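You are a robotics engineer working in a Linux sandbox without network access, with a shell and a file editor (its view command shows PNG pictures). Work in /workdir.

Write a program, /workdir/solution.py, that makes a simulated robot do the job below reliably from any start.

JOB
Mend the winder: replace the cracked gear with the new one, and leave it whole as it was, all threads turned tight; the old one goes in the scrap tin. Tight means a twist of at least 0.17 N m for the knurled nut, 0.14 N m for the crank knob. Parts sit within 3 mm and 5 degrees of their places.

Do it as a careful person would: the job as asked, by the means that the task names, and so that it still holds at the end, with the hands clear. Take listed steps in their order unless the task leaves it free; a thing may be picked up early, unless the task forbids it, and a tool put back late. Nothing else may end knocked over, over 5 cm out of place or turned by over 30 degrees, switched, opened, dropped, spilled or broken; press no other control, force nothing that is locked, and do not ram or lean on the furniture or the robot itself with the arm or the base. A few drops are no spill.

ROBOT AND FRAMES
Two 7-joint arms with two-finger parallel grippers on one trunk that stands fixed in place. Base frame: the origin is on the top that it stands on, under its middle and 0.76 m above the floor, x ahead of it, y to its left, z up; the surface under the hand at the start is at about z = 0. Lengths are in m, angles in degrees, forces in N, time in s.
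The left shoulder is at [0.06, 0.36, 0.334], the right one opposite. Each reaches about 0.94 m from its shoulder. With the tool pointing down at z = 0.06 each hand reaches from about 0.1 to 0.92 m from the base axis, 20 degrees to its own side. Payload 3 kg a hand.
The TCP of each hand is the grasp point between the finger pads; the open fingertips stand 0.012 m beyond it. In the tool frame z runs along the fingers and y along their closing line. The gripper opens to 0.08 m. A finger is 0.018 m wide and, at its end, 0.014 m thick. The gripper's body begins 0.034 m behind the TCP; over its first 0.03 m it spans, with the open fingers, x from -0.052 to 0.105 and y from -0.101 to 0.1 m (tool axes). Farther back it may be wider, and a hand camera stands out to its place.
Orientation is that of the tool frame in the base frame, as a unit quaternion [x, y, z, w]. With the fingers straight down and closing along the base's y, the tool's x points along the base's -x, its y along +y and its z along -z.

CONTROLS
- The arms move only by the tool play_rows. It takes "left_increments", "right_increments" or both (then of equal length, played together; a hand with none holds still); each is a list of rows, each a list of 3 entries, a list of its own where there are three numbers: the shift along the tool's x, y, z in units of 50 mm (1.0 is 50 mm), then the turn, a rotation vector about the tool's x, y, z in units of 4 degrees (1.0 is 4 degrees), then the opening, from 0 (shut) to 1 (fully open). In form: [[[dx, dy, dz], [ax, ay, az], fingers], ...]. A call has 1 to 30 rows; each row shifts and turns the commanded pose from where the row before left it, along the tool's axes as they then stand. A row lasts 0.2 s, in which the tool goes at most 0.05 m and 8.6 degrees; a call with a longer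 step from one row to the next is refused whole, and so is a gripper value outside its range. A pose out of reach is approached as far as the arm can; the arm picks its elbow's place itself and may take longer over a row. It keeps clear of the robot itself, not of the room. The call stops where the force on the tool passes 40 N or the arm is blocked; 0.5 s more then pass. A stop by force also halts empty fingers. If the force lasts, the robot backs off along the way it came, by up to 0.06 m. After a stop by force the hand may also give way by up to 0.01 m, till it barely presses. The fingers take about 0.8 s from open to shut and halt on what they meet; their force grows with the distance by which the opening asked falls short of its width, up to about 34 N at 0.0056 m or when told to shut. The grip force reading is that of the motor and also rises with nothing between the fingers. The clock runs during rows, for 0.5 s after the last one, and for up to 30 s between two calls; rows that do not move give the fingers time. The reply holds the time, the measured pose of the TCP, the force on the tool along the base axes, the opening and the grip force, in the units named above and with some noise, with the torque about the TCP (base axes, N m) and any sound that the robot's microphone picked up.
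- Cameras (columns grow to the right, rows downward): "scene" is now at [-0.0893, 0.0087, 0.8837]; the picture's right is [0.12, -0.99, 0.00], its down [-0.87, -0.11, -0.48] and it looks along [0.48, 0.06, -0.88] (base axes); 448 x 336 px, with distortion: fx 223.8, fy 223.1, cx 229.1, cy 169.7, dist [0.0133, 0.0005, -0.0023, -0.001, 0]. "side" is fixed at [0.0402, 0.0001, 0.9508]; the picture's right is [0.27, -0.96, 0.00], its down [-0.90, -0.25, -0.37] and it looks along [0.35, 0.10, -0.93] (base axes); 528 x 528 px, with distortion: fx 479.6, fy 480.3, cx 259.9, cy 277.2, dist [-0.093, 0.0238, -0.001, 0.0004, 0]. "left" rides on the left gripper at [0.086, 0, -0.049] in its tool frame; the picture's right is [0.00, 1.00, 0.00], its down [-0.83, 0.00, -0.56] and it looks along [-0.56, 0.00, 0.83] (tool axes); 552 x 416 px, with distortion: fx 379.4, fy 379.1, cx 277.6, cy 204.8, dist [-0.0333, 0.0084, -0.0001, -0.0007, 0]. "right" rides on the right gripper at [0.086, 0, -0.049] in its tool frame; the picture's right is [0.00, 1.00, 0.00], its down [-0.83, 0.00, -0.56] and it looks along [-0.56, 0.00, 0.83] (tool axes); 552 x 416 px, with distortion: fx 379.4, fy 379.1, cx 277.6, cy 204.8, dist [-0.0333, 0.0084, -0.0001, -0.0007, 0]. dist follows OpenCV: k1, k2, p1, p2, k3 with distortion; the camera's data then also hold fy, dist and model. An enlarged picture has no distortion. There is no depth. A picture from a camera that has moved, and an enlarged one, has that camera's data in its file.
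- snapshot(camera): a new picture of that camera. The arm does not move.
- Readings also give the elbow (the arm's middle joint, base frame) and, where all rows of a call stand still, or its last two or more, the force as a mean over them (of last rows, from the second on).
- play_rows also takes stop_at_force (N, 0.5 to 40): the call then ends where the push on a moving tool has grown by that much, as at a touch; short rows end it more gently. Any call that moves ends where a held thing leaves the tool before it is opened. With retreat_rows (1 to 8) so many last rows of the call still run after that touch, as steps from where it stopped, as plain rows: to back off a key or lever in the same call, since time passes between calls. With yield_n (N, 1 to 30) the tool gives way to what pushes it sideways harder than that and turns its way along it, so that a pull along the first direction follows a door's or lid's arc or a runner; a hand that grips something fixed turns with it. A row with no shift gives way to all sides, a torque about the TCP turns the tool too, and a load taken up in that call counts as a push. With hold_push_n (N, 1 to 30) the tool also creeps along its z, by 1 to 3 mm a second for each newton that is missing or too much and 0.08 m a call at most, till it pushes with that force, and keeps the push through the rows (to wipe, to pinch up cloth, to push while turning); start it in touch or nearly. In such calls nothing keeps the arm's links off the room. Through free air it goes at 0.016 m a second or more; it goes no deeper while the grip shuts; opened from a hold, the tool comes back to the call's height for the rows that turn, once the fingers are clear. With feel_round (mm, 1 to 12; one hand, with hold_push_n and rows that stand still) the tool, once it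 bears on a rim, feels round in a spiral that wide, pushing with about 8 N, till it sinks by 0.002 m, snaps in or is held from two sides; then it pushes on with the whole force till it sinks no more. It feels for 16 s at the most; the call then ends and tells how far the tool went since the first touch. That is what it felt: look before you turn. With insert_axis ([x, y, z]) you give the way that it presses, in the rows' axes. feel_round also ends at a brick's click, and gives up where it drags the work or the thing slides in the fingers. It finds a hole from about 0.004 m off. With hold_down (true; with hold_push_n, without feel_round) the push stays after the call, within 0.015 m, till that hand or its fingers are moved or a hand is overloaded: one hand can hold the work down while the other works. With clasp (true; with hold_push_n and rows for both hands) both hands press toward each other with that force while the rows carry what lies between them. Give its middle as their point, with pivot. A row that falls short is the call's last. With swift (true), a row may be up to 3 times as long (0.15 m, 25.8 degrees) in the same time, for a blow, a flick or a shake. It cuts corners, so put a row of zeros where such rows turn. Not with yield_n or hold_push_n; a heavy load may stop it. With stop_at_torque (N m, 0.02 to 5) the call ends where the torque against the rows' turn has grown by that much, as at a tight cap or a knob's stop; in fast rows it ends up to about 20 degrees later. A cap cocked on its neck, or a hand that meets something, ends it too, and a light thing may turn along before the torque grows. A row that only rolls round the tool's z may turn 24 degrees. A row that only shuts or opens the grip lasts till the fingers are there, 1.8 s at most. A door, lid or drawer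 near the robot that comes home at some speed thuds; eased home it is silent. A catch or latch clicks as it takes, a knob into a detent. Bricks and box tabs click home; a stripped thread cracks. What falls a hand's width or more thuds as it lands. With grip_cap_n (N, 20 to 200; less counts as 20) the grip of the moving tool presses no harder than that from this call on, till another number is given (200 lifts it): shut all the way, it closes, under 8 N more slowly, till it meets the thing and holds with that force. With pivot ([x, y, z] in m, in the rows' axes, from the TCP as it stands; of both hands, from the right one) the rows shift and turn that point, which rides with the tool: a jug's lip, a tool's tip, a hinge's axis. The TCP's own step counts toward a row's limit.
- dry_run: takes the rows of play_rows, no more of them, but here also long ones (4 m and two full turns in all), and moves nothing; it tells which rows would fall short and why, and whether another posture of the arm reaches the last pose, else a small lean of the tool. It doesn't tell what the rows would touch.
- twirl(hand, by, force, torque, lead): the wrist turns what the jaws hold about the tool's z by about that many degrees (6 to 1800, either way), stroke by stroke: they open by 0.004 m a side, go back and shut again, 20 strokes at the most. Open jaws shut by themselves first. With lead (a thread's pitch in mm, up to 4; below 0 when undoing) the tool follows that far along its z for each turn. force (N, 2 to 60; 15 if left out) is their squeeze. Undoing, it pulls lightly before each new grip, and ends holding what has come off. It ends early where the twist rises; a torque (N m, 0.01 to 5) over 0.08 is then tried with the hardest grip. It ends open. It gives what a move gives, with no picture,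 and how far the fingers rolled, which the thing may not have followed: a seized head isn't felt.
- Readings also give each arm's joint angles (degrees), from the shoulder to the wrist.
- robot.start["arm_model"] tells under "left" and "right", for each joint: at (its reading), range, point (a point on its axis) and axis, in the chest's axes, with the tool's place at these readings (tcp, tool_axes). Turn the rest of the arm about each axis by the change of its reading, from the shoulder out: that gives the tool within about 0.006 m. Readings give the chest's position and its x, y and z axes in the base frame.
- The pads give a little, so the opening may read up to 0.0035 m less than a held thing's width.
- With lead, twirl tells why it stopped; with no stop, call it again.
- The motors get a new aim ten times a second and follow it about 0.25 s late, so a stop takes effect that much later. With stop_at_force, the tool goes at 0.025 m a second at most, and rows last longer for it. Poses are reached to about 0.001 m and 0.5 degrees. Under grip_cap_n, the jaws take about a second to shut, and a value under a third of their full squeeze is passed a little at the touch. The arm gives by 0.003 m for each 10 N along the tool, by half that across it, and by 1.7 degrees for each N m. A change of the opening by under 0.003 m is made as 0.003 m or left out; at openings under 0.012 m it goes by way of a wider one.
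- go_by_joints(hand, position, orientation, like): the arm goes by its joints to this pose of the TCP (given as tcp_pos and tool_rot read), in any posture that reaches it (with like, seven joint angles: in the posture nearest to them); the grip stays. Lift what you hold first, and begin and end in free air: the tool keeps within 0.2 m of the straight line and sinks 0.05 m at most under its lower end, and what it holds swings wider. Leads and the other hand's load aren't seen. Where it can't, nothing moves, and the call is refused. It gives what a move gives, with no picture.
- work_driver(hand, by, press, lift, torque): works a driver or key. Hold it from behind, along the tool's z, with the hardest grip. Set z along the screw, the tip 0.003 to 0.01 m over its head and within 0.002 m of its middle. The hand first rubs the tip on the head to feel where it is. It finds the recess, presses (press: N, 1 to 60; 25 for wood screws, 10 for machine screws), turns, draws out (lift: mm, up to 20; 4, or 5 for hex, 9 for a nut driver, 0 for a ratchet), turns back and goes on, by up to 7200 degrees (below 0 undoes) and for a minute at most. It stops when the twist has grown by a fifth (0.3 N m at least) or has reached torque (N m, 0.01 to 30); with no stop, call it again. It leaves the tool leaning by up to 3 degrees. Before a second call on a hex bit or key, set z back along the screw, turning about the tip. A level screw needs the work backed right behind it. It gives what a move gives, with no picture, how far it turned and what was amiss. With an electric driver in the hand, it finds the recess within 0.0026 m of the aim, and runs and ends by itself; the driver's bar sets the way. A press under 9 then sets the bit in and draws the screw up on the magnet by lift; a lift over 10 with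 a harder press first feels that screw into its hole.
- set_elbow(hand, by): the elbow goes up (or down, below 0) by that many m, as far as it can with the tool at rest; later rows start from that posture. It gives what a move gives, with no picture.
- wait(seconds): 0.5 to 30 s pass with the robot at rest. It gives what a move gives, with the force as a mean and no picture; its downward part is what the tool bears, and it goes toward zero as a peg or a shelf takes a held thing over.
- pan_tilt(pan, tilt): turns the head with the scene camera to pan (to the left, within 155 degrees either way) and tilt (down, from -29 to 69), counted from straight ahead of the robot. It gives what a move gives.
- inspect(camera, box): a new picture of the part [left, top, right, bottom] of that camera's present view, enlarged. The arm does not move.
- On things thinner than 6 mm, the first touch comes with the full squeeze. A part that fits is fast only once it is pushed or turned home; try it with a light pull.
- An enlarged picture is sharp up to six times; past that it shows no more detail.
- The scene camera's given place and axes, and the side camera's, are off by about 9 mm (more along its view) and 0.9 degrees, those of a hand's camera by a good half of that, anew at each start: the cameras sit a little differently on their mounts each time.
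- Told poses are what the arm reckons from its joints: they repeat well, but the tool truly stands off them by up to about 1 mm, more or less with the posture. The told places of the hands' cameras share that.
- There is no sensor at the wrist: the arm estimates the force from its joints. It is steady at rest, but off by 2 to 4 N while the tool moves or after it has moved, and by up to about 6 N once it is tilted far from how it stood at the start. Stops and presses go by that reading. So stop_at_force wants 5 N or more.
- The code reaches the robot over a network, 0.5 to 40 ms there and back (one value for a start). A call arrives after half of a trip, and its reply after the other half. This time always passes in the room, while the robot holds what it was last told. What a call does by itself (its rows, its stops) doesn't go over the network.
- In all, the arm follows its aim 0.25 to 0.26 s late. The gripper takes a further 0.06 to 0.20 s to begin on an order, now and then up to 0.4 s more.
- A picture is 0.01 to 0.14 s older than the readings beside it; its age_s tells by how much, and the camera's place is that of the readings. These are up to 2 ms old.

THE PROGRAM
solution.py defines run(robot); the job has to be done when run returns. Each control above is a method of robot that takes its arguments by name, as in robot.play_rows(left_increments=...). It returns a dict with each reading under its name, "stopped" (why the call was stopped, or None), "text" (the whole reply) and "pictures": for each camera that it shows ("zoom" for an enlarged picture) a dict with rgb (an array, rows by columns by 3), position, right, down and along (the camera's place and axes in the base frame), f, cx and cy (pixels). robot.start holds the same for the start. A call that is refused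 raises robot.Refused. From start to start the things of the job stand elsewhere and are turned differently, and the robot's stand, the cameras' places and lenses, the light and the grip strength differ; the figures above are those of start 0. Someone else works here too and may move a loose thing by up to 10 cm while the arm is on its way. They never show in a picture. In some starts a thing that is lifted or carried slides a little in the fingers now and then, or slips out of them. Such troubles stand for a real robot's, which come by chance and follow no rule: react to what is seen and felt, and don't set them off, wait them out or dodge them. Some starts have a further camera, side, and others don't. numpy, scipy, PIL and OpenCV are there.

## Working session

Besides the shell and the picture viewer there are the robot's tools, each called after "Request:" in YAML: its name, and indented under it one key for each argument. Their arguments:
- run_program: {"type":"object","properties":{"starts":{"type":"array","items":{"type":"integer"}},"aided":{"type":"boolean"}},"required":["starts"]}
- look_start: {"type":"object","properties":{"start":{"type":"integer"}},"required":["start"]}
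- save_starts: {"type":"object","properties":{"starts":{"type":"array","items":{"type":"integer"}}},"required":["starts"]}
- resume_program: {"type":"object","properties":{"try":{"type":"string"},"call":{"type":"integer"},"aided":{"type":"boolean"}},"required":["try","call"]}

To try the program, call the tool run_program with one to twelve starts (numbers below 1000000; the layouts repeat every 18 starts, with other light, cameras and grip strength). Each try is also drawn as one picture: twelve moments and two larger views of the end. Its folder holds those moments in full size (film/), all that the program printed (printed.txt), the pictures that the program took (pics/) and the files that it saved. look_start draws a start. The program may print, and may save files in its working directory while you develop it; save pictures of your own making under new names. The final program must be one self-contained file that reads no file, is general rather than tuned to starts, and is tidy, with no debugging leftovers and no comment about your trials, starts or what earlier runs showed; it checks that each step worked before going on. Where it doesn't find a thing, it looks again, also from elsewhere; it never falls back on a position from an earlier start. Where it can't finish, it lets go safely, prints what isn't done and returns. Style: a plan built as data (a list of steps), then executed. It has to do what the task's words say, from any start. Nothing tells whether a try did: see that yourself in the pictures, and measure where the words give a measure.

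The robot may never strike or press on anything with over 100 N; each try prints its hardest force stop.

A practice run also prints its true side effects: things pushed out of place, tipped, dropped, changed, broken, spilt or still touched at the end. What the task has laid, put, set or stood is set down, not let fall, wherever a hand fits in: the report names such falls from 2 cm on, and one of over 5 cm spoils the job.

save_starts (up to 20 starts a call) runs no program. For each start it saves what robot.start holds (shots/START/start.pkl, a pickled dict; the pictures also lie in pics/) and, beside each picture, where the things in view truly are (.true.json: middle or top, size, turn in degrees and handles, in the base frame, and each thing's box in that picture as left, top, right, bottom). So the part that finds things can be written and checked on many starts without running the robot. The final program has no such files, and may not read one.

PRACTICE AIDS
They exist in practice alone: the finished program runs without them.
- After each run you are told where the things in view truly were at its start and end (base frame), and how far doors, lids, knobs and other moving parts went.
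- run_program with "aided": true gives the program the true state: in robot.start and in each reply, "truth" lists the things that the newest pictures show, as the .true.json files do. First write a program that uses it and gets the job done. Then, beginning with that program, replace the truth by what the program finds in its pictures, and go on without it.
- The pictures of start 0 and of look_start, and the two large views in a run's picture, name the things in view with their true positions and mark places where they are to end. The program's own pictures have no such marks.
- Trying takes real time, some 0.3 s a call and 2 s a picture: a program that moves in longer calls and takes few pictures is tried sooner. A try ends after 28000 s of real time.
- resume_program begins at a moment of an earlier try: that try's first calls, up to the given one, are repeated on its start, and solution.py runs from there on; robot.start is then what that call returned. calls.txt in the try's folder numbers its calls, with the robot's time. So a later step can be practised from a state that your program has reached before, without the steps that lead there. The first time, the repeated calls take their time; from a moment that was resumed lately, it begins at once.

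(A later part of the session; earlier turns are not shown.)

```bash
cd /workdir; ls; ls src dev; wc -l src/*; cat src/10_geometry* src/20_shapes*
```

```text
dev
pics
runs
shots
solution.py
src
start0
v
dev:
build.sh
dims.py
drop.py
e1.py
e10.py
e11.py
e12.py
e2.py
e3.py
e4.py
e5.py
e6.py
e7.py
e8.py
e9.py
ed.py
fk.py
geo.py
hooks.py
lg.sh
lib0.py
lib1.py
mkstate.py
mont.py
mount0.npy
mount8.npy
off.py
r1.py
r10.py
r11.py
r2.py
r3.py
r4.py
r5.py
r6.py
r7.py
r8.py
r9.py
sl.sh
src_v0
src_v1
src_v2
src_v3
src_v4
st
sup.py
t1.py
t2.py
t3.py
t4.py
t5.py
t6.py
t7.py
t8.py
t9.py
vis.py
x1.py

src:
10_geometry.py
20_shapes.py
30_vision.py
40_arm.py
50_bench.py
60_hand.py
70_steps.py
  259 src/10_geometry.py
  121 src/20_shapes.py
  337 src/30_vision.py
  126 src/40_arm.py
   89 src/50_bench.py
  546 src/60_hand.py
  359 src/70_steps.py
 1837 total
"""Mend the wool winder: take it apart, change the cracked gear and build it up again.

The right hand does the work. Every part is found by fitting the edges of its shape to pictures
from the hand's camera, whose mount is first calibrated on the winder itself. Shapes are given in
millimetres; all else is in metres, degrees and newtons.
"""
from contextlib import suppress
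from dataclasses import dataclass, replace
from itertools import product

import cv2
import numpy as np
from scipy.optimize import least_squares
from scipy.spatial.transform import Rotation

MM = 0.001
UP = np.array([0.0, 0.0, 1.0])


class Trouble(Exception):
    """A step did not go as it should."""


class OutOfReach(Trouble):
    """The arm cannot get to where it is wanted."""


# ---------------------------------------------------------------- frames

def frame(x=0.0, y=0.0, z=0.0, yaw=0.0):
    pose = np.eye(4)
    pose[:3, :3] = Rotation.from_euler("z", yaw, degrees=True).as_matrix()
    pose[:3, 3] = x, y, z
    return pose


def moved(pose, points):
    return np.asarray(points) @ pose[:3, :3].T + pose[:3, 3]


def nudged(pose, change, about=(0.0, 0.0, 0.0)):
    """The pose shifted by change[:3] and turned by change[3:] (degrees) about a point, in its own axes."""
    step = np.eye(4)
    step[:3, :3] = Rotation.from_rotvec(change[3:], degrees=True).as_matrix()
    step[:3, 3] = about - step[:3, :3] @ about + change[:3]
    return pose @ step


def turned(pose, turn, about=(0.0, 0.0, 0.0)):
    return nudged(pose, np.r_[0, 0, 0, turn], about)


def inverse(pose):
    return np.linalg.inv(pose)


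def place_of(pose):
    return pose[:3, 3].copy()


def yaw_of(pose):
    return np.degrees(np.arctan2(pose[1, 0], pose[0, 0]))


def lean_of(pose):
    return np.degrees(np.arccos(np.clip(pose[2, 2], -1, 1)))


def wrapped(angle, period=360.0):
    return (angle + period / 2) % period - period / 2


def change_between(one, other):
    """The shift and the turn that nudge one pose onto another."""
    step = inverse(one) @ other
    return step[:3, 3], Rotation.from_matrix(step[:3, :3]).as_rotvec(degrees=True)


def lattice(*axes):
    return np.stack(np.meshgrid(*axes, indexing="ij"), -1).reshape(-1, len(axes))


# ---------------------------------------------------------------- shapes

def polar(radii, angles):
    return np.stack([radii * np.cos(np.radians(angles)), radii * np.sin(np.radians(angles))], -1)


AROUND = polar(1.0, (np.arange(0, 360, 90)[:, None] + np.linspace(0.01, 89.99, 31)).ravel())


class Solid:
    """An upright body: an oblong core, or just an axis, padded by a radius that changes with height.

    levels are (height, radius) from the bottom up. rims are the levels that show as edges, flanks
    tells whether the silhouette does, and a hole has edges but no substance.
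    """

    def __init__(self, *levels, core=(0, 0), at=(0, 0), rims=(), flanks=True, hole=False):
        self.heights, self.radii = np.array(levels, float).T * MM
        self.half, self.at = np.array(core) * MM / 2, np.array(at) * MM
        self.rims, self.flanks, self.hole = [k % len(levels) for k in rims], flanks, hole
        self.rings = [self.ring(height, radius, 0.8 * MM) for height, radius in zip(self.heights, self.radii)]

    def outline(self, radius):
        return np.sign(AROUND) * self.half + AROUND * radius

    def beyond(self, flat):
        """How far level points lie outside the core."""
        over = np.abs(flat) - self.half
        return np.linalg.norm(np.maximum(over, 0), axis=1) + np.minimum(over.max(1), 0)

    def ring(self, height, radius, spacing):
        """Evenly spaced points round the body at one level, and the ring's direction at each."""
        outline = self.outline(radius)
        sides = np.roll(outline, -1, 0) - outline
        lengths = np.linalg.norm(sides, axis=1)
        ends = np.cumsum(lengths)
        count = int(np.clip(ends[-1] / spacing, 16, 300))
        marks = (np.arange(count) + 0.5) / count * ends[-1]
        side = np.searchsorted(ends, marks)
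        ways = sides[side] / lengths[side, None]
        points = outline[side] + ways * (marks - ends[side] + lengths[side])[:, None] + self.at
        return np.c_[points, np.full(count, height)], np.c_[ways, np.zeros(count)]

    def holds(self, points, margin=0.0):
        """Which points lie in the body, grown by margin."""
        flat, height = points[:, :2] - self.at, points[:, 2]
        inside = (height > self.heights[0] - margin) & (height < self.heights[-1] + margin) & (not self.hole)
        inside[inside] = self.beyond(flat[inside]) < np.interp(height[inside], self.heights, self.radii) + margin
        return inside

    def edges(self, eye):
        """Points and directions of the rims, and of the silhouette as seen from eye."""
        found = [self.rings[k] for k in self.rims]
        if not self.flanks:
            return found
        rises, flares = np.r_[0, np.diff(self.heights), 0], np.r_[1, np.diff(self.radii), -1]

        def facing(band, points, outward):
            sight = eye - points
            return (sight[:, :2] * outward).sum(1) * rises[band] > sight[:, 2] * flares[band]

        for k, (points, ways) in enumerate(self.rings):
            outward = ways[:, 1::-1] * [1, -1]
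            turns = (facing(k, points, outward) != facing(k + 1, points, outward)) & (k not in self.rims)
            found.append((points[turns], ways[turns]))
        outlines = [np.c_[self.outline(radius) + self.at, np.full(len(AROUND), height)]
                    for height, radius in zip(self.heights, self.radii)]
        for band, (low, high) in enumerate(zip(outlines, outlines[1:]), 1):
            front = facing(band, low, AROUND)
            for k in np.flatnonzero(front != np.roll(front, 1)):
                rise = high[k] - low[k]
                count = int(np.clip(np.linalg.norm(rise) / (0.8 * MM), 1, 50))
                found.append((low[k] + rise * ((np.arange(count) + 0.5) / count)[:, None],
                              np.tile(rise / np.linalg.norm(rise), (count, 1))))
        return found


class Toothed(Solid):
    """A gear's disc, with a tooth at the given angle."""

    def __init__(self, count, angle):
        radii = (1.75 * count + np.array([-3.9, 0.2, 3.2])) * MM
        spans = np.degrees(np.array([6.1, 4.4, 1.9]) * MM / radii) / 2
        self.angles = (angle + np.arange(count)[:, None] * 360 / count + np.r_[-spans, spans[::-1]]).ravel()
        self.reaches = np.tile(np.r_[radii, radii[::-1]], count)
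        super().__init__((0, 0), (10, 0), rims=(0, 1), flanks=False)

    def outline(self, radius):
        return polar(self.reaches, self.angles)

    def beyond(self, flat):
        angles = np.degrees(np.arctan2(flat[:, 1], flat[:, 0]))
        return np.hypot(*flat.T) - np.interp(angles, self.angles, self.reaches, period=360)


class Placed:
    """A shape set at a pose within a larger shape."""

    def __init__(self, shape, pose):
        self.shape, self.pose = shape, pose

    def holds(self, points, margin=0.0):
        return within([(self.shape, self.pose)], points, margin)

    def edges(self, eye):
        local = moved(inverse(self.pose), eye)
        return [(moved(self.pose, points), ways @ self.pose[:3, :3].T)
                for solid in self.shape for points, ways in solid.edges(local)]


def block(low, high, core, **options):
    return Solid((low, 0), (high, 0), core=core, **options)


def bore(radius, height, at=(0, 0)):
    return Solid((height - 1, radius), (height, radius), at=at, rims=(-1,), flanks=False, hole=True)


def within(scene, points, margin=0.0):
    """Which points lie in any body of a scene, a list of (shape, pose)."""
    inside = np.zeros(len(points), bool)
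    for shape, pose in scene:
        local = moved(inverse(pose), points)
        for solid in shape:
            inside |= solid.holds(local, margin)
    return inside


def cloud(shape):
    """Points on and within the rings of a shape."""
    rings = [points[::3] for solid in shape if not solid.hole for points, _ in solid.rings]
    return np.vstack([ring.mean(0) + (ring - ring.mean(0)) * scale for ring in rings for scale in (1, 0.7, 0.35)])


def middle_of(points):
    return (points.min(0) + points.max(0)) / 2


def radius_of(shape):
    return np.hypot(*cloud(shape)[:, :2].T).max()


def is_round(shape):
    return not any(isinstance(solid, Toothed) or solid.half.any() or solid.at.any() for solid in shape)


def bands(scene):
    """The corner points of convex slices that together make up a scene."""
    return [moved(pose, np.vstack([low[0], high[0]])) for shape, pose in scene for solid in shape
            if not solid.hole for low, high in zip(solid.rings, solid.rings[1:])]


def disc(radius):
    return cv2.getStructuringElement(cv2.MORPH_ELLIPSE, (2 * radius + 1,) * 2)


class Relief:
    """How high a scene stands over each millimetre of the bench, with its bodies grown by margin."""

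    CORNER, SIZE = np.array([0.0, -0.7]), np.array([900, 1400])

    def __init__(self, scene, floor, margin):
        heights = np.full(self.SIZE[::-1], floor, np.float32)
        for band in sorted(bands(scene), key=lambda band: band[:, 2].max()):
            cv2.fillConvexPoly(heights, cv2.convexHull(self.cells(band)), float(band[:, 2].max() + margin))
        self.heights = np.maximum(cv2.dilate(heights, disc(round(margin / MM))), floor)

    def cells(self, points):
        return np.clip(np.rint((points[:, :2] - self.CORNER) / MM), 0, self.SIZE - 1).astype(np.int32)

    def under(self, points):
        column, row = self.cells(points).T
        return self.heights[row, column]

    def depth(self, points):
        """How far the worst of some points lies below the relief."""
        return (self.under(points) - points[:, 2]).max()


# ---------------------------------------------------------------- the things

def stud(height, tip=2.0):
    return [Solid((0, 3), (height - 1.6, 3), (height, tip), rims=(-1,))]


def shafted(teeth):
    return [Toothed(teeth, 0), Solid((10, 10.5), (31.5, 10.5), (32, 10), rims=(-1,)),
            Solid((32, 0.3), (44.8, 0.3), core=(13.4, 13.4), rims=(-1,))]


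def fingers(opening):
    return [block(low, high, (width, thick), at=(0, side * (opening / MM + thick) / 2))
            for side in (-1, 1) for low, high, width, thick in ((-8, 12, 18, 14), (-34, -8, 20, 28))]


STUD_V, CRANK_V, IDLER_V, CONE_V = 132, -50, 21, 64     # places along the winder
HANDLE = 0, -53.3, 36                                   # the thick of the crank's handle

BASE = [Solid((0, 0.1), (0.4, 1.5), (1.5, 2.6), (3, 3), (13, 3), (14.5, 2.6), (15.6, 1.5), (16, 0.1), core=(109, 304)),
        Solid((16, 10), (38, 10), at=(0, -STUD_V), rims=(-1,)), Solid((16, 10), (38, 10), at=(0, STUD_V), rims=(-1,)),
        Solid((16, 2), (122, 2), at=(50, 145)), Solid((122, 2), (142, 2), core=(0, 16), at=(50, 145), flanks=False)]
PLATE = [block(0, 10, (36, 296), rims=(0, 1)), bore(11.3, 10, (0, CRANK_V)), bore(11.3, 10, (0, CONE_V)),
         bore(3.75, 10, (0, -STUD_V)), bore(3.75, 10, (0, STUD_V))]
NUT = [Solid((0, 12.1), (1.2, 12.5), (10.7, 12.5), (11.9, 11.85), rims=(0, -1)), bore(3.35, 0), bore(3.35, 11.9)]
KNOB = [Solid((0, 12.1), (1.2, 12.4), (10.7, 12.4), (11.9, 11.85), (15.8, 10.5), rims=(0, -2, -1)), bore(3.35, 0)]
CRANK = [Solid((0, 16), (12.7, 16), rims=(0, -1)), block(0, 12.7, (15, 15), rims=(0, -1), flanks=False, hole=True),
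         Solid((1.9, 0.5), (3.9, 2.5), (9, 2.5), (11, 0.5), core=(10.6, 45), at=(0, -37)),
         Solid((11, 4.9), (30.4, 9.3), (36.3, 10.4), (46.5, 7.5), (48, 5.8), at=HANDLE[:2])]
CONE = [Solid((0, 14), (15, 14), flanks=False), Solid((15, 40), (18, 40), rims=(-1,)),
        Solid((18, 20.8), (93, 17.2), (95.5, 14.7))]
GEAR = [Toothed(14, 90), Solid((10, 10.2), (19.7, 10.2), (20.5, 9.6), rims=(-1,)), bore(3.4, 0), bore(3.4, 20.5)]
TIN = [Solid((0, 8.6), (3, 11.6), (18.3, 12.4), (20.3, 11.4), core=(76.8, 76.8), hole=True),
       block(0, 3, (88, 88), flanks=False),
       *[block(3, 20, np.where(at, 2, 86), at=at, flanks=False) for at in ((48, 0), (-48, 0), (0, 48), (0, -48))]]
BACKDROP = [block(0, height, (300, 1400), at=(150 + gap, 0)) for gap, height in ((18, 45), (42, 95), (75, 270))]
HAND = [block(-64, -34, (40, 202)), block(-140, -64, (58, 204)), block(-76, -40, (26, 34), at=(-39, 0)),
        block(-80, -62, (44, 30), at=(45, 0)), block(-80, -44, (42, 44), at=(84.5, 0)),
        Solid((-165, 50), (-103, 50), core=(70, 0)), Solid((-270, 75), (-165, 75))]


@dataclass
class Hold:
    """How the hand takes a part: it pinches it at a height (mm).

    yaw and tilt are the hand's while the part is on the winder; a keyed part is taken that way
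    wherever it stands. One that has fallen may be taken at other points too, or up to leeway aside.
    """
    height: float
    yaw: float = 0.0
    tilt: float = 0.0
    keyed: bool = False
    others: tuple = ()
    leeway: float = 6.0


@dataclass
class Thread:
    """The twist that makes a part tight, and the yaws between which the hand has room to turn it."""
    twist: float
    room: tuple = (0, 240)


@dataclass(eq=False)
class Thing:
    """Something on the bench."""
    name: str
    shape: list
    seat: tuple = None          # where it sits on the winder: mm along it, and above its foot
    bearer: str = None          # what it sits on there
    entry: float = 0.0          # how far it goes down on the bearer, in mm
    turn: float = 0.0           # how it is turned on the bearer
    period: float = 360.0       # the turn after which it fits again
    doubt: float = 0.0          # the turn within which it may have to be felt for
    thread: Thread = None
    hold: Hold = None
    spot: tuple = None          # where it waits: mm across and along the winder, and the hand's yaw
    wobble: float = 0.1         # how far it may lean where it stands
    soft: bool = False          # its edges are rounded and faint
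    rests: tuple = (0,)         # the angles by which it may lie tipped about its y axis
    pose: np.ndarray = None
    tints: list = ()            # the colours in which it has been seen
    mounted: bool = True        # it is on the winder
    upset: bool = False         # it is astray, and may lie in any way, at any height
    misses: tuple = ()          # the stances in which the hand has failed to take it
    missing: bool = False       # it has to be looked for


def things_of_the_job():
    def gear(name, **more):
        return Thing(name, GEAR, (IDLER_V, 16), "idler pin", 21, period=360 / 14, doubt=12,
                     hold=Hold(18.5, 90, others=[(0, 0, 5)]), spot=(-30, -220, 90), rests=(0, 90, 150, 180), **more)

    def nut(side, along, **more):
        return Thing(f"{side} nut", NUT, (along, 48), f"{side} stud", 11, period=1, rests=(0, 90), **more)

    things = [
        Thing("base", BASE, (0, 0)),
        Thing("right stud", stud(21), (-STUD_V, 38)),
        Thing("left stud", stud(21), (STUD_V, 38)),
        Thing("crank pin", stud(11), (CRANK_V, 61)),
        Thing("idler pin", stud(21, 1.5), (IDLER_V, 16)),
        Thing("large gear", shafted(26), (CRANK_V, 16)),
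        Thing("small gear", [*shafted(10), bore(3.4, 44.8)], (CONE_V, 16)),
        gear("cracked gear"),
        gear("new gear", mounted=False),
        Thing("plate", PLATE, (0, 38), "base", 24,
              hold=Hold(6.5, 90, keyed=True, leeway=30), spot=(-103, 0, 90)),
        nut("right", -STUD_V, thread=Thread(0.17), hold=Hold(7.5), spot=(110, -172, 0)),
        nut("left", STUD_V, thread=Thread(0.17, (-40, 70)), hold=Hold(8.2, 15, -12), spot=(130, -20, 0)),
        Thing("crank", CRANK, (CRANK_V, 48.5), "large gear", 24, doubt=6, wobble=3, rests=(0, -87, 87),
              hold=Hold(8.8, 248, keyed=True, others=[HANDLE, (0, -33, 6.5)]), spot=(124, -92, 0)),
        Thing("knob", KNOB, (CRANK_V, 62.4), "crank pin", 10, period=1, rests=(0, 90, 180),
              thread=Thread(0.14), hold=Hold(7), spot=(146, -172, 0)),
        Thing("cone", CONE, (CONE_V, 48.7), "small gear", 13, period=90, doubt=48, rests=(0, 30, 107),
              hold=Hold(71, others=[(0, 0, 84), (0, 0, 50)]), spot=(130, 115, 20)),
        Thing("tin", TIN, period=90, soft=True, mounted=False),
    ]
    return {thing.name: thing for thing in things}
```

```bash
cd /workdir; cat src/30_vision*
```

```text
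# ---------------------------------------------------------------- pictures

EDGE_CONTRAST = 2.5
SPANS = 1.5, 1.0, 0.6, 0.4      # how far a fit reaches for edges, round by round, in mm


def told_pose(picture):
    pose = frame(*picture["position"])
    pose[:3, :3] = Rotation.from_matrix(np.array([picture["right"], picture["down"], picture["along"]]).T).as_matrix()
    return pose


class View:
    """A picture, taken by a camera that is mounted on a tool or else stands where it is told to.

    The tool's jaws, and the others (a scene), hide what lies behind them.
    """

    def __init__(self, picture, tool=np.eye(4), mount=None, jaws=()):
        self.rgb = np.asarray(picture["rgb"], np.float32)
        self.focal = np.array([picture["f"], picture.get("fy", picture["f"])])
        self.centre = np.array([picture["cx"], picture["cy"]])
        self.lens = np.array(picture.get("dist", np.zeros(5)))
        self.tool, self.jaws, self.others, self.maps = tool, jaws, [], None
        self.pose = told_pose(picture) if mount is None else tool @ mount

    def pixels(self, points, camera=None):
        local = moved(inverse(self.pose if camera is None else camera), points)
        flat = local[..., :2] / np.maximum(local[..., 2:], 0.01)
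        if self.lens.any():
            square = np.minimum((flat ** 2).sum(-1, keepdims=True), 4)
            k1, k2, p1, p2 = self.lens[:4]
            flat = flat * (1 + k1 * square + k2 * square ** 2 + 2 * flat @ [[p2], [p1]]) + square * [p2, p1]
        return flat * self.focal + self.centre

    def shows(self, pixels, border=3):
        return ((pixels >= border) & (pixels < np.array(self.rgb.shape[1::-1]) - border - 1)).all(-1)

    def sharpness(self, point):
        """Pixels to a metre at that point."""
        return self.focal[0] / max(moved(inverse(self.pose), point)[2], 0.02)

    def hidden(self, points, scene):
        ways = place_of(self.pose) - points
        ways /= np.linalg.norm(ways, axis=1, keepdims=True)
        steps = np.r_[0.7, 1.5:12:1.5, 12:190:2.5] * MM
        path = points[:, None] + ways[:, None] * steps[:, None]
        return within(scene, path.reshape(-1, 3), -0.1 * MM).reshape(len(points), len(steps)).any(1)

    def edges(self, shape, pose, most=700, whole=False):
        """The edge points of a shape that this picture should show, and their directions.

        With whole, those that it would show if it were large enough and nothing were in the way.
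        """
        eye = moved(inverse(pose), place_of(self.pose))
        points, ways = (np.vstack(each) for each in zip(*[e for solid in shape for e in solid.edges(eye)]))
        keep = np.flatnonzero(self.shows(self.pixels(moved(pose, points))) | whole)
        keep = keep[np.linspace(0, len(keep) - 1, min(len(keep), most)).astype(int)]
        others = [] if whole else [*self.others, (self.jaws, self.tool)]
        keep = keep[~self.hidden(moved(pose, points[keep]), [(shape, pose), *others])]
        return points[keep], ways[keep]

    def normals(self, pose, points, ways):
        pixels = self.pixels(moved(pose, points))
        along = self.pixels(moved(pose, points + ways * 0.1 * MM)) - pixels
        along /= np.linalg.norm(along, axis=1, keepdims=True) + 1e-9
        return pixels, along[:, ::-1] * [1, -1]

    def colours(self, pixels):
        grid = np.asarray(pixels, np.float32)
        return cv2.remap(self.rgb, grid.reshape(len(grid), -1, 2), None, cv2.INTER_LINEAR,
                         borderMode=cv2.BORDER_REPLICATE).reshape(grid.shape[:-1] + (3,))

    def nearest_edges(self, pixels, normals, span):
        """For each point, how far along its normal the best edge lies (pixels), and its contrast."""
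        offsets = np.arange(-np.ceil(span) - 2, np.ceil(span) + 2.1, 0.5)
        line = pixels[:, None] + offsets[:, None] * normals[:, None]
        beside = normals[:, None, ::-1] * [1, -1]
        profile = np.mean([self.colours(line + k * beside) for k in (-2, -1, 0, 1, 2)], 0)
        profile = (profile[:, :-2] + 2 * profile[:, 1:-1] + profile[:, 2:]) / 4
        slope, offsets = np.linalg.norm(profile[:, 2:] - profile[:, :-2], axis=2), offsets[2:-2]
        before, here, after = slope[:, :-2], slope[:, 1:-1], slope[:, 2:]
        merit = np.sqrt(here) * ((here >= before) & (here > after)) * np.exp(-(offsets[1:-1] / span) ** 2)
        best = np.arange(len(pixels)), merit.argmax(1)
        bend = np.minimum(before[best] - 2 * here[best] + after[best], -1e-6)
        fine = np.clip((before[best] - after[best]) / (2 * bend), -0.5, 0.5)
        return offsets[1:-1][best[1]] + 0.5 * fine, here[best] * (merit[best] > 0)

    def map_edges(self, spread, mask=1):
        """Note how much of an edge there is near each pixel, for eight directions of its normal."""
        smooth = cv2.GaussianBlur(self.rgb, (0, 0), 1.0)
        across, down = (cv2.Sobel(smooth, cv2.CV_32F, *order, scale=1 / 8) for order in ((1, 0), (0, 1)))
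        slopes = [np.linalg.norm(across * x + down * y, axis=2)
                  for x, y in polar(1.0, np.arange(8) * 22.5).astype(np.float32)]
        maps = [np.maximum(slopes[k] - slopes[k - 4], 0) for k in range(8)]
        self.maps = np.stack([cv2.GaussianBlur(each / (each + 4) * mask, (0, 0), max(spread, 1.0)) for each in maps])

    def merits(self, shape, pose, shifts, whole):
        """How well a shape's edges lie on the mapped ones, for each of some shifts of its pose."""
        points, ways = self.edges(shape, pose, 200 if whole else 400, whole)
        if len(points) < 15:
            return np.zeros(len(shifts))
        normals = self.normals(pose, points, ways)[1]
        layer = np.rint(np.degrees(np.arctan2(normals[:, 1], normals[:, 0])) / 22.5).astype(int) % 8
        pixels = self.pixels(moved(pose, points) + shifts[:, None])
        shown = self.shows(pixels, 0)
        column, row = np.moveaxis(np.rint(pixels).astype(int) * shown[..., None], -1, 0)
        return np.where(shown, self.maps[layer, row, column], 0).mean(1)

    def tints(self):
        """The picture's colours, on a scale that heeds hue much more than brightness."""
        logs = np.log(cv2.GaussianBlur(self.rgb, (0, 0), 1.0) + 8)
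        return logs - 0.85 * logs.mean(2, keepdims=True)

    def tints_of(self, shape, pose):
        points = moved(pose, cloud(shape))
        points = points[self.shows(self.pixels(points))]
        points = points[::len(points) // 60 + 1]
        column, row = self.pixels(points[~self.hidden(points, [*self.others, (self.jaws, self.tool)])]).astype(int).T
        return self.tints()[row, column]

    def chances(self, tints):
        """A mask for the edges of a thing with some tints: they are not those of the jaws or the others."""
        mask, own = np.ones(self.rgb.shape[:2], np.float32), self.tints()
        if len(tints):
            likeness = np.mean([np.exp(-((own - tint) ** 2).sum(2) / 0.1 ** 2) for tint in tints], 0)
            mask = cv2.dilate(np.clip(0.25 + 6 * likeness, 0, 1), disc(3))
        for band in bands([(self.jaws, self.tool)]):
            cv2.fillConvexPoly(mask, cv2.convexHull(np.rint(self.pixels(band)).astype(np.int32)), 0)
        for shape, pose in self.others:
            width = round(2 + 0.8 * MM * self.sharpness(place_of(pose)))
            for pixel in np.rint(self.pixels(moved(pose, self.edges(shape, pose, 3000)[0]))).astype(int):
                cv2.circle(mask, pixel.tolist(), width, 0, -1)
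        return mask


# ---------------------------------------------------------------- fitting shapes to pictures

def rank(views, shape, trials, shifts, whole=False):
    """The best of some poses of a shape and their shifts, with its merit."""
    best = trials[0], 0.0
    for trial in trials:
        merits = np.mean([view.merits(shape, trial, shifts, whole) for view in views], 0)
        if merits.max() > best[1]:
            best = frame(*shifts[merits.argmax()]) @ trial, merits.max()
    return best


def best_of(fits, count):
    return sorted(fits, key=lambda fit: -fit[1])[:count]


def capture(view, shape, pose, reach, turns=(0,), ways=np.eye(3)[:2]):
    """Lay a shape roughly on the picture's edges, by a shift within reach along some ways and one of some turns."""
    shifts = lattice(*[np.linspace(-reach, reach, 21)] * len(ways)) @ ways
    view.map_edges(0.06 * reach * view.sharpness(place_of(pose)))
    return rank([view], shape, [pose @ frame(yaw=turn) for turn in turns], shifts)[0]


def turns_within(shape, angle, step):
    """Turns up to angle either way, so close that no point of the shape skips more than step."""
    count = 0 if is_round(shape) else int(np.ceil(np.radians(angle) * radius_of(shape) / step))
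    return np.arange(-count, count + 1) * angle / max(count, 1)


class Pairs:
    """The edge points of a shape, each with the edge that a view shows within span (m) of it."""

    def __init__(self, view, shape, pose, span):
        self.view = view
        self.points, ways = view.edges(shape, pose)
        if not self:
            return
        self.pixels, self.normals = view.normals(pose, self.points, ways)
        self.scale = view.sharpness(moved(pose, self.points.mean(0)))
        self.span = max(span * self.scale, 1.5)
        self.offsets, self.contrast = view.nearest_edges(self.pixels, self.normals, self.span)

    def __bool__(self):
        return len(self.points) >= 15

    def misfit(self, pose, camera=None, give=1):
        across = ((self.view.pixels(moved(pose, self.points), camera) - self.pixels) * self.normals).sum(1)
        errors = (across - self.offsets) / (max(0.3 * self.span, 0.5) * give)
        weights = self.contrast ** 2 / (self.contrast ** 2 + (2 * EDGE_CONTRAST) ** 2)
        return np.sign(errors) * np.sqrt(weights * np.log1p(errors ** 2) / 2)

    def borne_out(self):
        """Which points lie on an edge that stands out from the grain to either side."""
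        grain = np.median([self.view.nearest_edges(self.pixels + self.normals * self.scale * aside * MM, self.normals,
                                                   self.span)[1] for aside in (-3, -2, 2, 3)])
        close = np.abs(self.offsets) < max(0.3 * MM * self.scale, 0.8)
        return close & (self.contrast > max(EDGE_CONTRAST, 2 * grain))


def pair_up(views, shape, pose, span):
    return list(filter(None, (Pairs(view, shape, pose, span * MM) for view in views)))


def support_of(views, shape, pose):
    """The share of a shape's edges that some views bear out."""
    paired = pair_up(views, shape, pose, 0.4)
    return np.concatenate([pairs.borne_out() for pairs in paired]).mean() if paired else 0.0


def refine(views, shape, pose, freedom, spans=SPANS):
    """Fit a shape's pose to the edges in some views, and tell its support; freedom is its give in its six ways."""
    def errors(change):
        return np.concatenate([change, *(pairs.misfit(nudged(pose, change * freedom)) for pairs in paired)])

    change = np.zeros(6)
    for span in spans:
        paired = pair_up(views, shape, nudged(pose, change * freedom), span)
        change = least_squares(errors, change, x_scale="jac", max_nfev=15).x
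    pose = nudged(pose, change * freedom)
    return pose, support_of(views, shape, pose)


def freedom_of(shape, level=0.02, upright=0.00005, lean=0.05):
    return np.array([level, level, upright, lean, lean, 0.01 if is_round(shape) else 20])


def stride_for(shape):
    """The step in which a picture is searched for a shape."""
    return np.clip(radius_of(shape) / 9, 0.002, 0.007)


def attitudes(thing, tip):
    """The poses of a thing that lies tipped on level ground, turned every way, with its middle over the origin."""
    pose = turned(np.eye(4), (0, tip, 0))
    points = moved(pose, cloud(thing.shape))
    middle = middle_of(points)
    pose = frame(-middle[0], -middle[1], -points[:, 2].min()) @ pose
    period = 360 if tip % 180 else 1 if is_round(thing.shape) else thing.period
    arc = np.radians(period) * np.hypot(*(points - middle)[:, :2].T).max()
    count = int(np.ceil(arc / (1.5 * stride_for(thing.shape))))
    return [frame(yaw=yaw) @ pose for yaw in np.arange(count) * period / count]


def scan(views, thing, area, ground):
    """Rough poses of a thing within an area (a pose and half sizes), with their merits.

    ground gives the height on which it would lie at some points; the area's third size counts from there.
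    """
    (middle, half), step = area, stride_for(thing.shape)
    for view in views:
        view.map_edges(0.6 * step * view.sharpness(place_of(middle)), view.chances(thing.tints))
    rests = [attitudes(thing, tip) for tip in (thing.rests if thing.upset else (0,))]
    lines = [np.arange(-each, each + step / 2, step) for each in half[:2]]
    found = []
    for tile in product(*[np.array_split(line, len(line) // 22 + 1) for line in lines]):
        places = moved(middle, lattice(*tile, [0]))
        places[:, 2] = ground(places)
        places = np.vstack([places + UP * height for height in np.arange(-half[2], half[2] + step, 2 * step)])
        centre = places.mean(0)
        if views[0].shows(views[0].pixels(places)).any():
            found += [rank(views, thing.shape, [frame(*centre) @ pose for pose in poses], places - centre, True)
                      for poses in rests]
    return found


def polish(views, thing, poses):
    """The best fit, in all six ways, that can be reached from some rough poses by ever finer trials."""
    shape, points, masks = thing.shape, cloud(thing.shape), [view.chances(thing.tints) for view in views]
    middle, step = middle_of(points), 1.5 * stride_for(shape)
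    levers = np.sqrt(((points - middle) ** 2 @ (1 - np.eye(3))).max(0))
    swings = lattice([-1, 0, 1], [-1, 0, 1], [0] if is_round(shape) else [-1, 0, 1]) * np.degrees(1.5 / levers)
    shifts = lattice(*[np.linspace(-1.5, 1.5, 5)] * 3)
    while step > 0.0007:
        for view, mask in zip(views, masks):
            view.map_edges(0.4 * step * view.sharpness(place_of(poses[0])), mask)
        poses = [rank(views, shape, [turned(pose, swing * step, middle) for swing in swings], shifts * step, True)[0]
                 for pose in poses]
        step *= 0.7
    return best_of([refine(views, shape, pose, freedom_of(shape, upright=0.02, lean=20)) for pose in poses], 1)[0]


CALIBRATION_FREEDOM = np.array([[0.02, 0.02, 0.002, 0.1, 0.1, 5], [0.005, 0.005, 0.005, 0.6, 0.6, 0.6]])


def calibrate(views, mount, shape, pose, reach):
    """A camera's true mount, with the pose and the support of one shape that all its views show."""
    guesses = [refine([view], shape, capture(view, shape, pose, reach, (-1.5, 0, 1.5)),
                      np.array([0.02, 0.02, 0.01, 0.5, 0.5, 5]))[0] for view in views]

    def mended(change):
        return map(nudged, (pose, mount), change.reshape(2, 6) * CALIBRATION_FREEDOM)

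    def errors(change):
        trial, camera = mended(change)
        return np.concatenate([change, *(pairs.misfit(trial, pairs.view.tool @ camera, give) for pairs in paired)])

    change = np.zeros(12)
    for span, give in ((0.8, 12), (1.2, 1), (0.8, 1), (0.5, 1), (0.4, 1)):
        paired = [pairs for view, guess in zip(views, guesses) for pairs in pair_up([view], shape, guess, span)]
        change = least_squares(errors, change, x_scale="jac", max_nfev=25).x
        guess, camera = mended(change)
        guesses = [guess] * len(views)
        for view in views:
            view.pose = view.tool @ camera
    return camera, guess, support_of(views, shape, guess)


def find_mat(view):
    """The blue mat's pose and half sizes, and the pose of the largest thing on it; None if they don't show."""
    cell, corner = 0.002, np.array([0.0, -0.7])
    grid = lattice(np.arange(450), np.arange(700)).reshape(450, 700, 2) * cell + corner
    pixels = view.pixels(np.dstack([grid, np.full(grid.shape[:2], 0.01)]))
    red, _, blue = np.moveaxis(cv2.GaussianBlur(view.colours(pixels), (0, 0), 1.5) + 1, -1, 0)
    blueness = blue / red * view.shows(pixels)

    def largest(mask):
        cleaned = cv2.morphologyEx(mask.astype(np.uint8), cv2.MORPH_OPEN, disc(5))
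        count, labels, stats, _ = cv2.connectedComponentsWithStats(cleaned)
        return labels == (1 + stats[1:, cv2.CC_STAT_AREA].argmax() if count > 1 else -1)

    def oblong(mask):
        corners = cv2.boxPoints(cv2.minAreaRect(np.argwhere(mask).astype(np.float32))) * cell + corner
        short, long = sorted(np.diff(corners[:3], axis=0), key=np.linalg.norm)
        yaw = wrapped(np.degrees(np.arctan2(short[1], short[0])), 180)
        return frame(*corners.mean(0), 0.0, yaw), np.linalg.norm([short, long], axis=1) / 2

    def filled(mask):
        outlines = cv2.findContours(mask.astype(np.uint8), cv2.RETR_EXTERNAL, cv2.CHAIN_APPROX_SIMPLE)[0]
        return cv2.fillPoly(np.zeros(mask.shape, np.uint8), outlines, 1) > 0

    def merit(mask):
        area = filled(mask).sum() * cell ** 2
        return area * (area / np.prod(2 * oblong(mask)[1])) ** 6 if mask.any() else 0.0

    mat = max((largest(blueness > level) for level in np.arange(1.15, 2.0, 0.07)), key=merit)
    if merit(mat) < 0.05:
        return None
    island = largest(filled(mat) & ~mat)
    return (*oblong(mat), oblong(island)[0]) if island.sum() * cell ** 2 > 0.02 else None
```

```bash
cd /workdir; cat src/40_arm* src/50_bench*
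```

```text
# ---------------------------------------------------------------- the arm

PINCH = 0.007                                 # parts are pinched this far beyond the TCP
FINGERTIP = 0.005                             # and the fingers end this far beyond that
BRISK, GENTLE, CREEP = 0.024, 0.005, 0.002    # m a row
SWING, SPIN = 7.5, 23.0                       # degrees a row
YAWS = -40, 255                               # what the wrist allows
TILTS = -28, 50                               # what the hand allows, close to the mat
LIGHT_GRIP, FIRM_GRIP, FULL_GRIP = 20, 35, 200


def tool_at(stance):
    """The tool's pose at a stance: the pinch point, the yaw, and the tilt about the closing line."""
    return turned(frame(*stance[:4]), (0, 180 + stance[4], 0)) @ frame(z=-PINCH)


def wrist_yaw(yaw):
    return np.mean(YAWS) + wrapped(yaw - np.mean(YAWS))


def stance_of(tool):
    yaw = wrist_yaw(np.degrees(np.arctan2(-tool[0, 1], tool[1, 1])))
    along = moved(frame(yaw=-yaw), tool[:3, 2])
    return np.r_[moved(tool, (0, 0, PINCH)), yaw, np.degrees(np.arctan2(-along[0], -along[2]))]


def raised(stance, height):
    return stance + [0, 0, height, 0, 0]


def at_height(stance, height):
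    return np.r_[stance[:2], height, stance[3:]]


def at_yaw(stance, yaw):
    return np.r_[stance[:3], yaw, stance[4]]


def between(start, end, pace, turn):
    """Stances from start, which is left out, to end, no more than pace and turn apart."""
    change = end - start
    count = np.ceil(max(np.linalg.norm(change[:3]) / pace, np.linalg.norm(change[3:]) / turn, 1))
    return np.linspace(start, end, int(count) + 1)[1:]


class Arm:
    """One arm. Moves are queued as rows, from the pose that it is aimed at, and then played."""

    def __init__(self, robot, hand):
        self.robot, self.hand, self.reply = robot, hand, robot.start
        self.rows, self.opening = [], 0.08
        self.aim = self.stance = None
        self.rebase()

    def rebase(self):
        self.aim = self.tool
        self.stance = stance_of(self.aim)

    def reading(self, name):
        return np.array(self.reply[f"{self.hand}_{name}"])

    @property
    def tool(self):
        pose = frame(*self.reading("tcp_pos"))
        pose[:3, :3] = Rotation.from_quat(self.reading("tool_rot")).as_matrix()
        return pose

    @property
    def height(self):
        return stance_of(self.tool)[2]

    def row(self, shift, turn):
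        return [(shift / 0.05).tolist(), (turn / 4).tolist(), float(self.opening / 0.08)]

    def move(self, stance, pace=BRISK, turn=SWING):
        for aim in map(tool_at, between(self.stance, stance, pace, turn)):
            shift, swing = change_between(self.aim, aim)
            shift = np.round(shift, 4)        # the arm takes its steps in tenths of a millimetre
            self.rows.append(self.row(shift, swing))
            self.aim = nudged(self.aim, np.r_[shift, swing])
        self.stance = stance
        return self

    def rest(self, count=1):
        self.rows += [self.row(np.zeros(3), np.zeros(3))] * count
        return self

    def grip(self, opening):
        self.opening = min(opening, 0.08)
        return self.rest()

    def play(self, free=True, **options):
        """Play the queued rows and tell whether a touch ended them. In free air, errors mend the aim."""
        rows, self.rows = self.rows, []
        if any(np.linalg.norm(turn) * 4 > 8.5 for _, turn, _ in rows):
            options["swift"] = True
        for first in range(0, len(rows), 30):
            self.reply = self.robot.play_rows(**{f"{self.hand}_increments": rows[first:first + 30]}, **options)
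            shift, turn = change_between(self.aim, self.tool)
            if self.reply["stopped"]:
                break
        if self.reply["stopped"] or np.linalg.norm(shift) > 0.006 or np.linalg.norm(turn) > 2:
            self.rebase()
            if self.reply["stopped"] and "stop_at_force" in options:
                return True
            raise Trouble(self.reply["stopped"] or "the arm fell short")
        if free:
            self.aim = nudged(self.aim, 0.35 * np.r_[shift, turn])
        return False

    def go_like(self, stance, joints):
        """Go to a stance in the posture nearest to some joint angles."""
        goal = tool_at(stance)
        self.reply = self.robot.go_by_joints(hand=self.hand, position=place_of(goal).tolist(), like=joints,
                                             orientation=Rotation.from_matrix(goal[:3, :3]).as_quat().tolist())
        self.rebase()
        if self.reply["stopped"] or np.linalg.norm(self.stance[:3] - stance[:3]) > 0.02:
            raise Trouble(self.reply["stopped"] or "the arm fell short")

    def reaches(self, *stances):
        legs = zip([self.stance, *stances], stances)
        path = [self.aim] + [tool_at(each) for start, end in legs for each in between(start, end, 1.0, 60)]
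        rows = [self.row(*change_between(start, end)) for start, end in zip(path, path[1:])]
        return "every row is in reach" in self.robot.dry_run(**{f"{self.hand}_increments": rows})["text"]


# ---------------------------------------------------------------- what is known of the bench

MAT_THICKNESS = 0.008
UPRIGHT = 6         # a thing that leans less than this stands


class Bench:
    """The things of the job with their poses as last seen, and the mat that they stand on."""

    def __init__(self):
        self.things = things_of_the_job()
        self.base = self.things["base"]
        self.mat = self.mat_half = None
        self.shunned = []       # a scene of the spaces in which no part is to be left

    @property
    def floor(self):
        return self.base.pose[2, 3]

    @property
    def yaw(self):
        return yaw_of(self.base.pose)

    def mounted(self):
        return [thing for thing in self.things.values() if thing.mounted]

    def loose(self):
        return [thing for thing in self.things.values() if thing.hold and not (thing.mounted or self.in_tin(thing))]

    def in_tin(self, thing):
        return np.abs(change_between(self.things["tin"].pose, thing.pose)[0][:2]).max() < 0.03

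    def scene(self, *without):
        left_out = [thing.name for thing in without if thing]
        return [(thing.shape, thing.pose) for thing in self.things.values()
                if thing.pose is not None and thing.name not in left_out]

    def backdrop(self):
        """The room that the things behind the mat may take up."""
        return BACKDROP, self.mat @ frame(x=self.mat_half[0])

    def relief(self, margin, floor, *without):
        return Relief([*self.scene(*without), self.backdrop()], self.floor + floor, margin)

    def on_mat(self, points, border=0.0):
        return (np.abs(moved(inverse(self.mat), points)[..., :2]) < self.mat_half - border).all(-1)

    def ground(self, thing):
        """A function that gives the height on which a thing would lie at some points."""
        relief = Relief(self.scene(thing), self.floor - MAT_THICKNESS, 0)
        return lambda points: np.maximum(relief.under(points), self.floor - MAT_THICKNESS * ~self.on_mat(points))

    def assembly(self, origin, things=None):
        """The winder as one shape, in the frame of origin."""
        return [Placed(thing.shape, inverse(origin) @ thing.pose) for thing in things or self.mounted()]

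    def set_winder(self, pose):
        for thing in self.mounted():
            thing.pose = pose @ frame(0, *np.array(thing.seat) * MM)

    def shift_winder(self, change):
        for thing in self.mounted():
            thing.pose = change @ thing.pose

    def seat_of(self, part):
        bearer = self.things[part.bearer]
        return bearer.pose @ frame(0, *(np.array(part.seat) - bearer.seat) * MM, part.turn)

    def off_seat(self, part):
        """How far a part is from its seat: sideways, and upward."""
        shift = change_between(self.seat_of(part), part.pose)[0]
        return np.hypot(*shift[:2]), shift[2]

    def is_seated(self, part):
        return part.mounted and np.hypot(*self.off_seat(part)) < 0.0018

    def settle_on_bearer(self, part):
        """If a freely fitted part turns out to sit on its bearer, take it so."""
        sideways, upward = self.off_seat(part)
        if lean_of(part.pose) < UPRIGHT and sideways < 0.003 and -0.003 < upward < (0.009 if part.thread else 0.003):
            part.pose = frame(*part.pose[:2, 3], self.seat_of(part)[2, 3], yaw_of(part.pose))
            part.mounted, part.upset = True, False

    def settle_on_mat(self, part):
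        """If a freely fitted part turns out to stand on the mat, take it so."""
        if lean_of(part.pose) < UPRIGHT and abs(part.pose[2, 3] - self.floor) < 0.003:
            part.pose, part.upset = frame(*part.pose[:2, 3], self.floor, yaw_of(part.pose)), False
```

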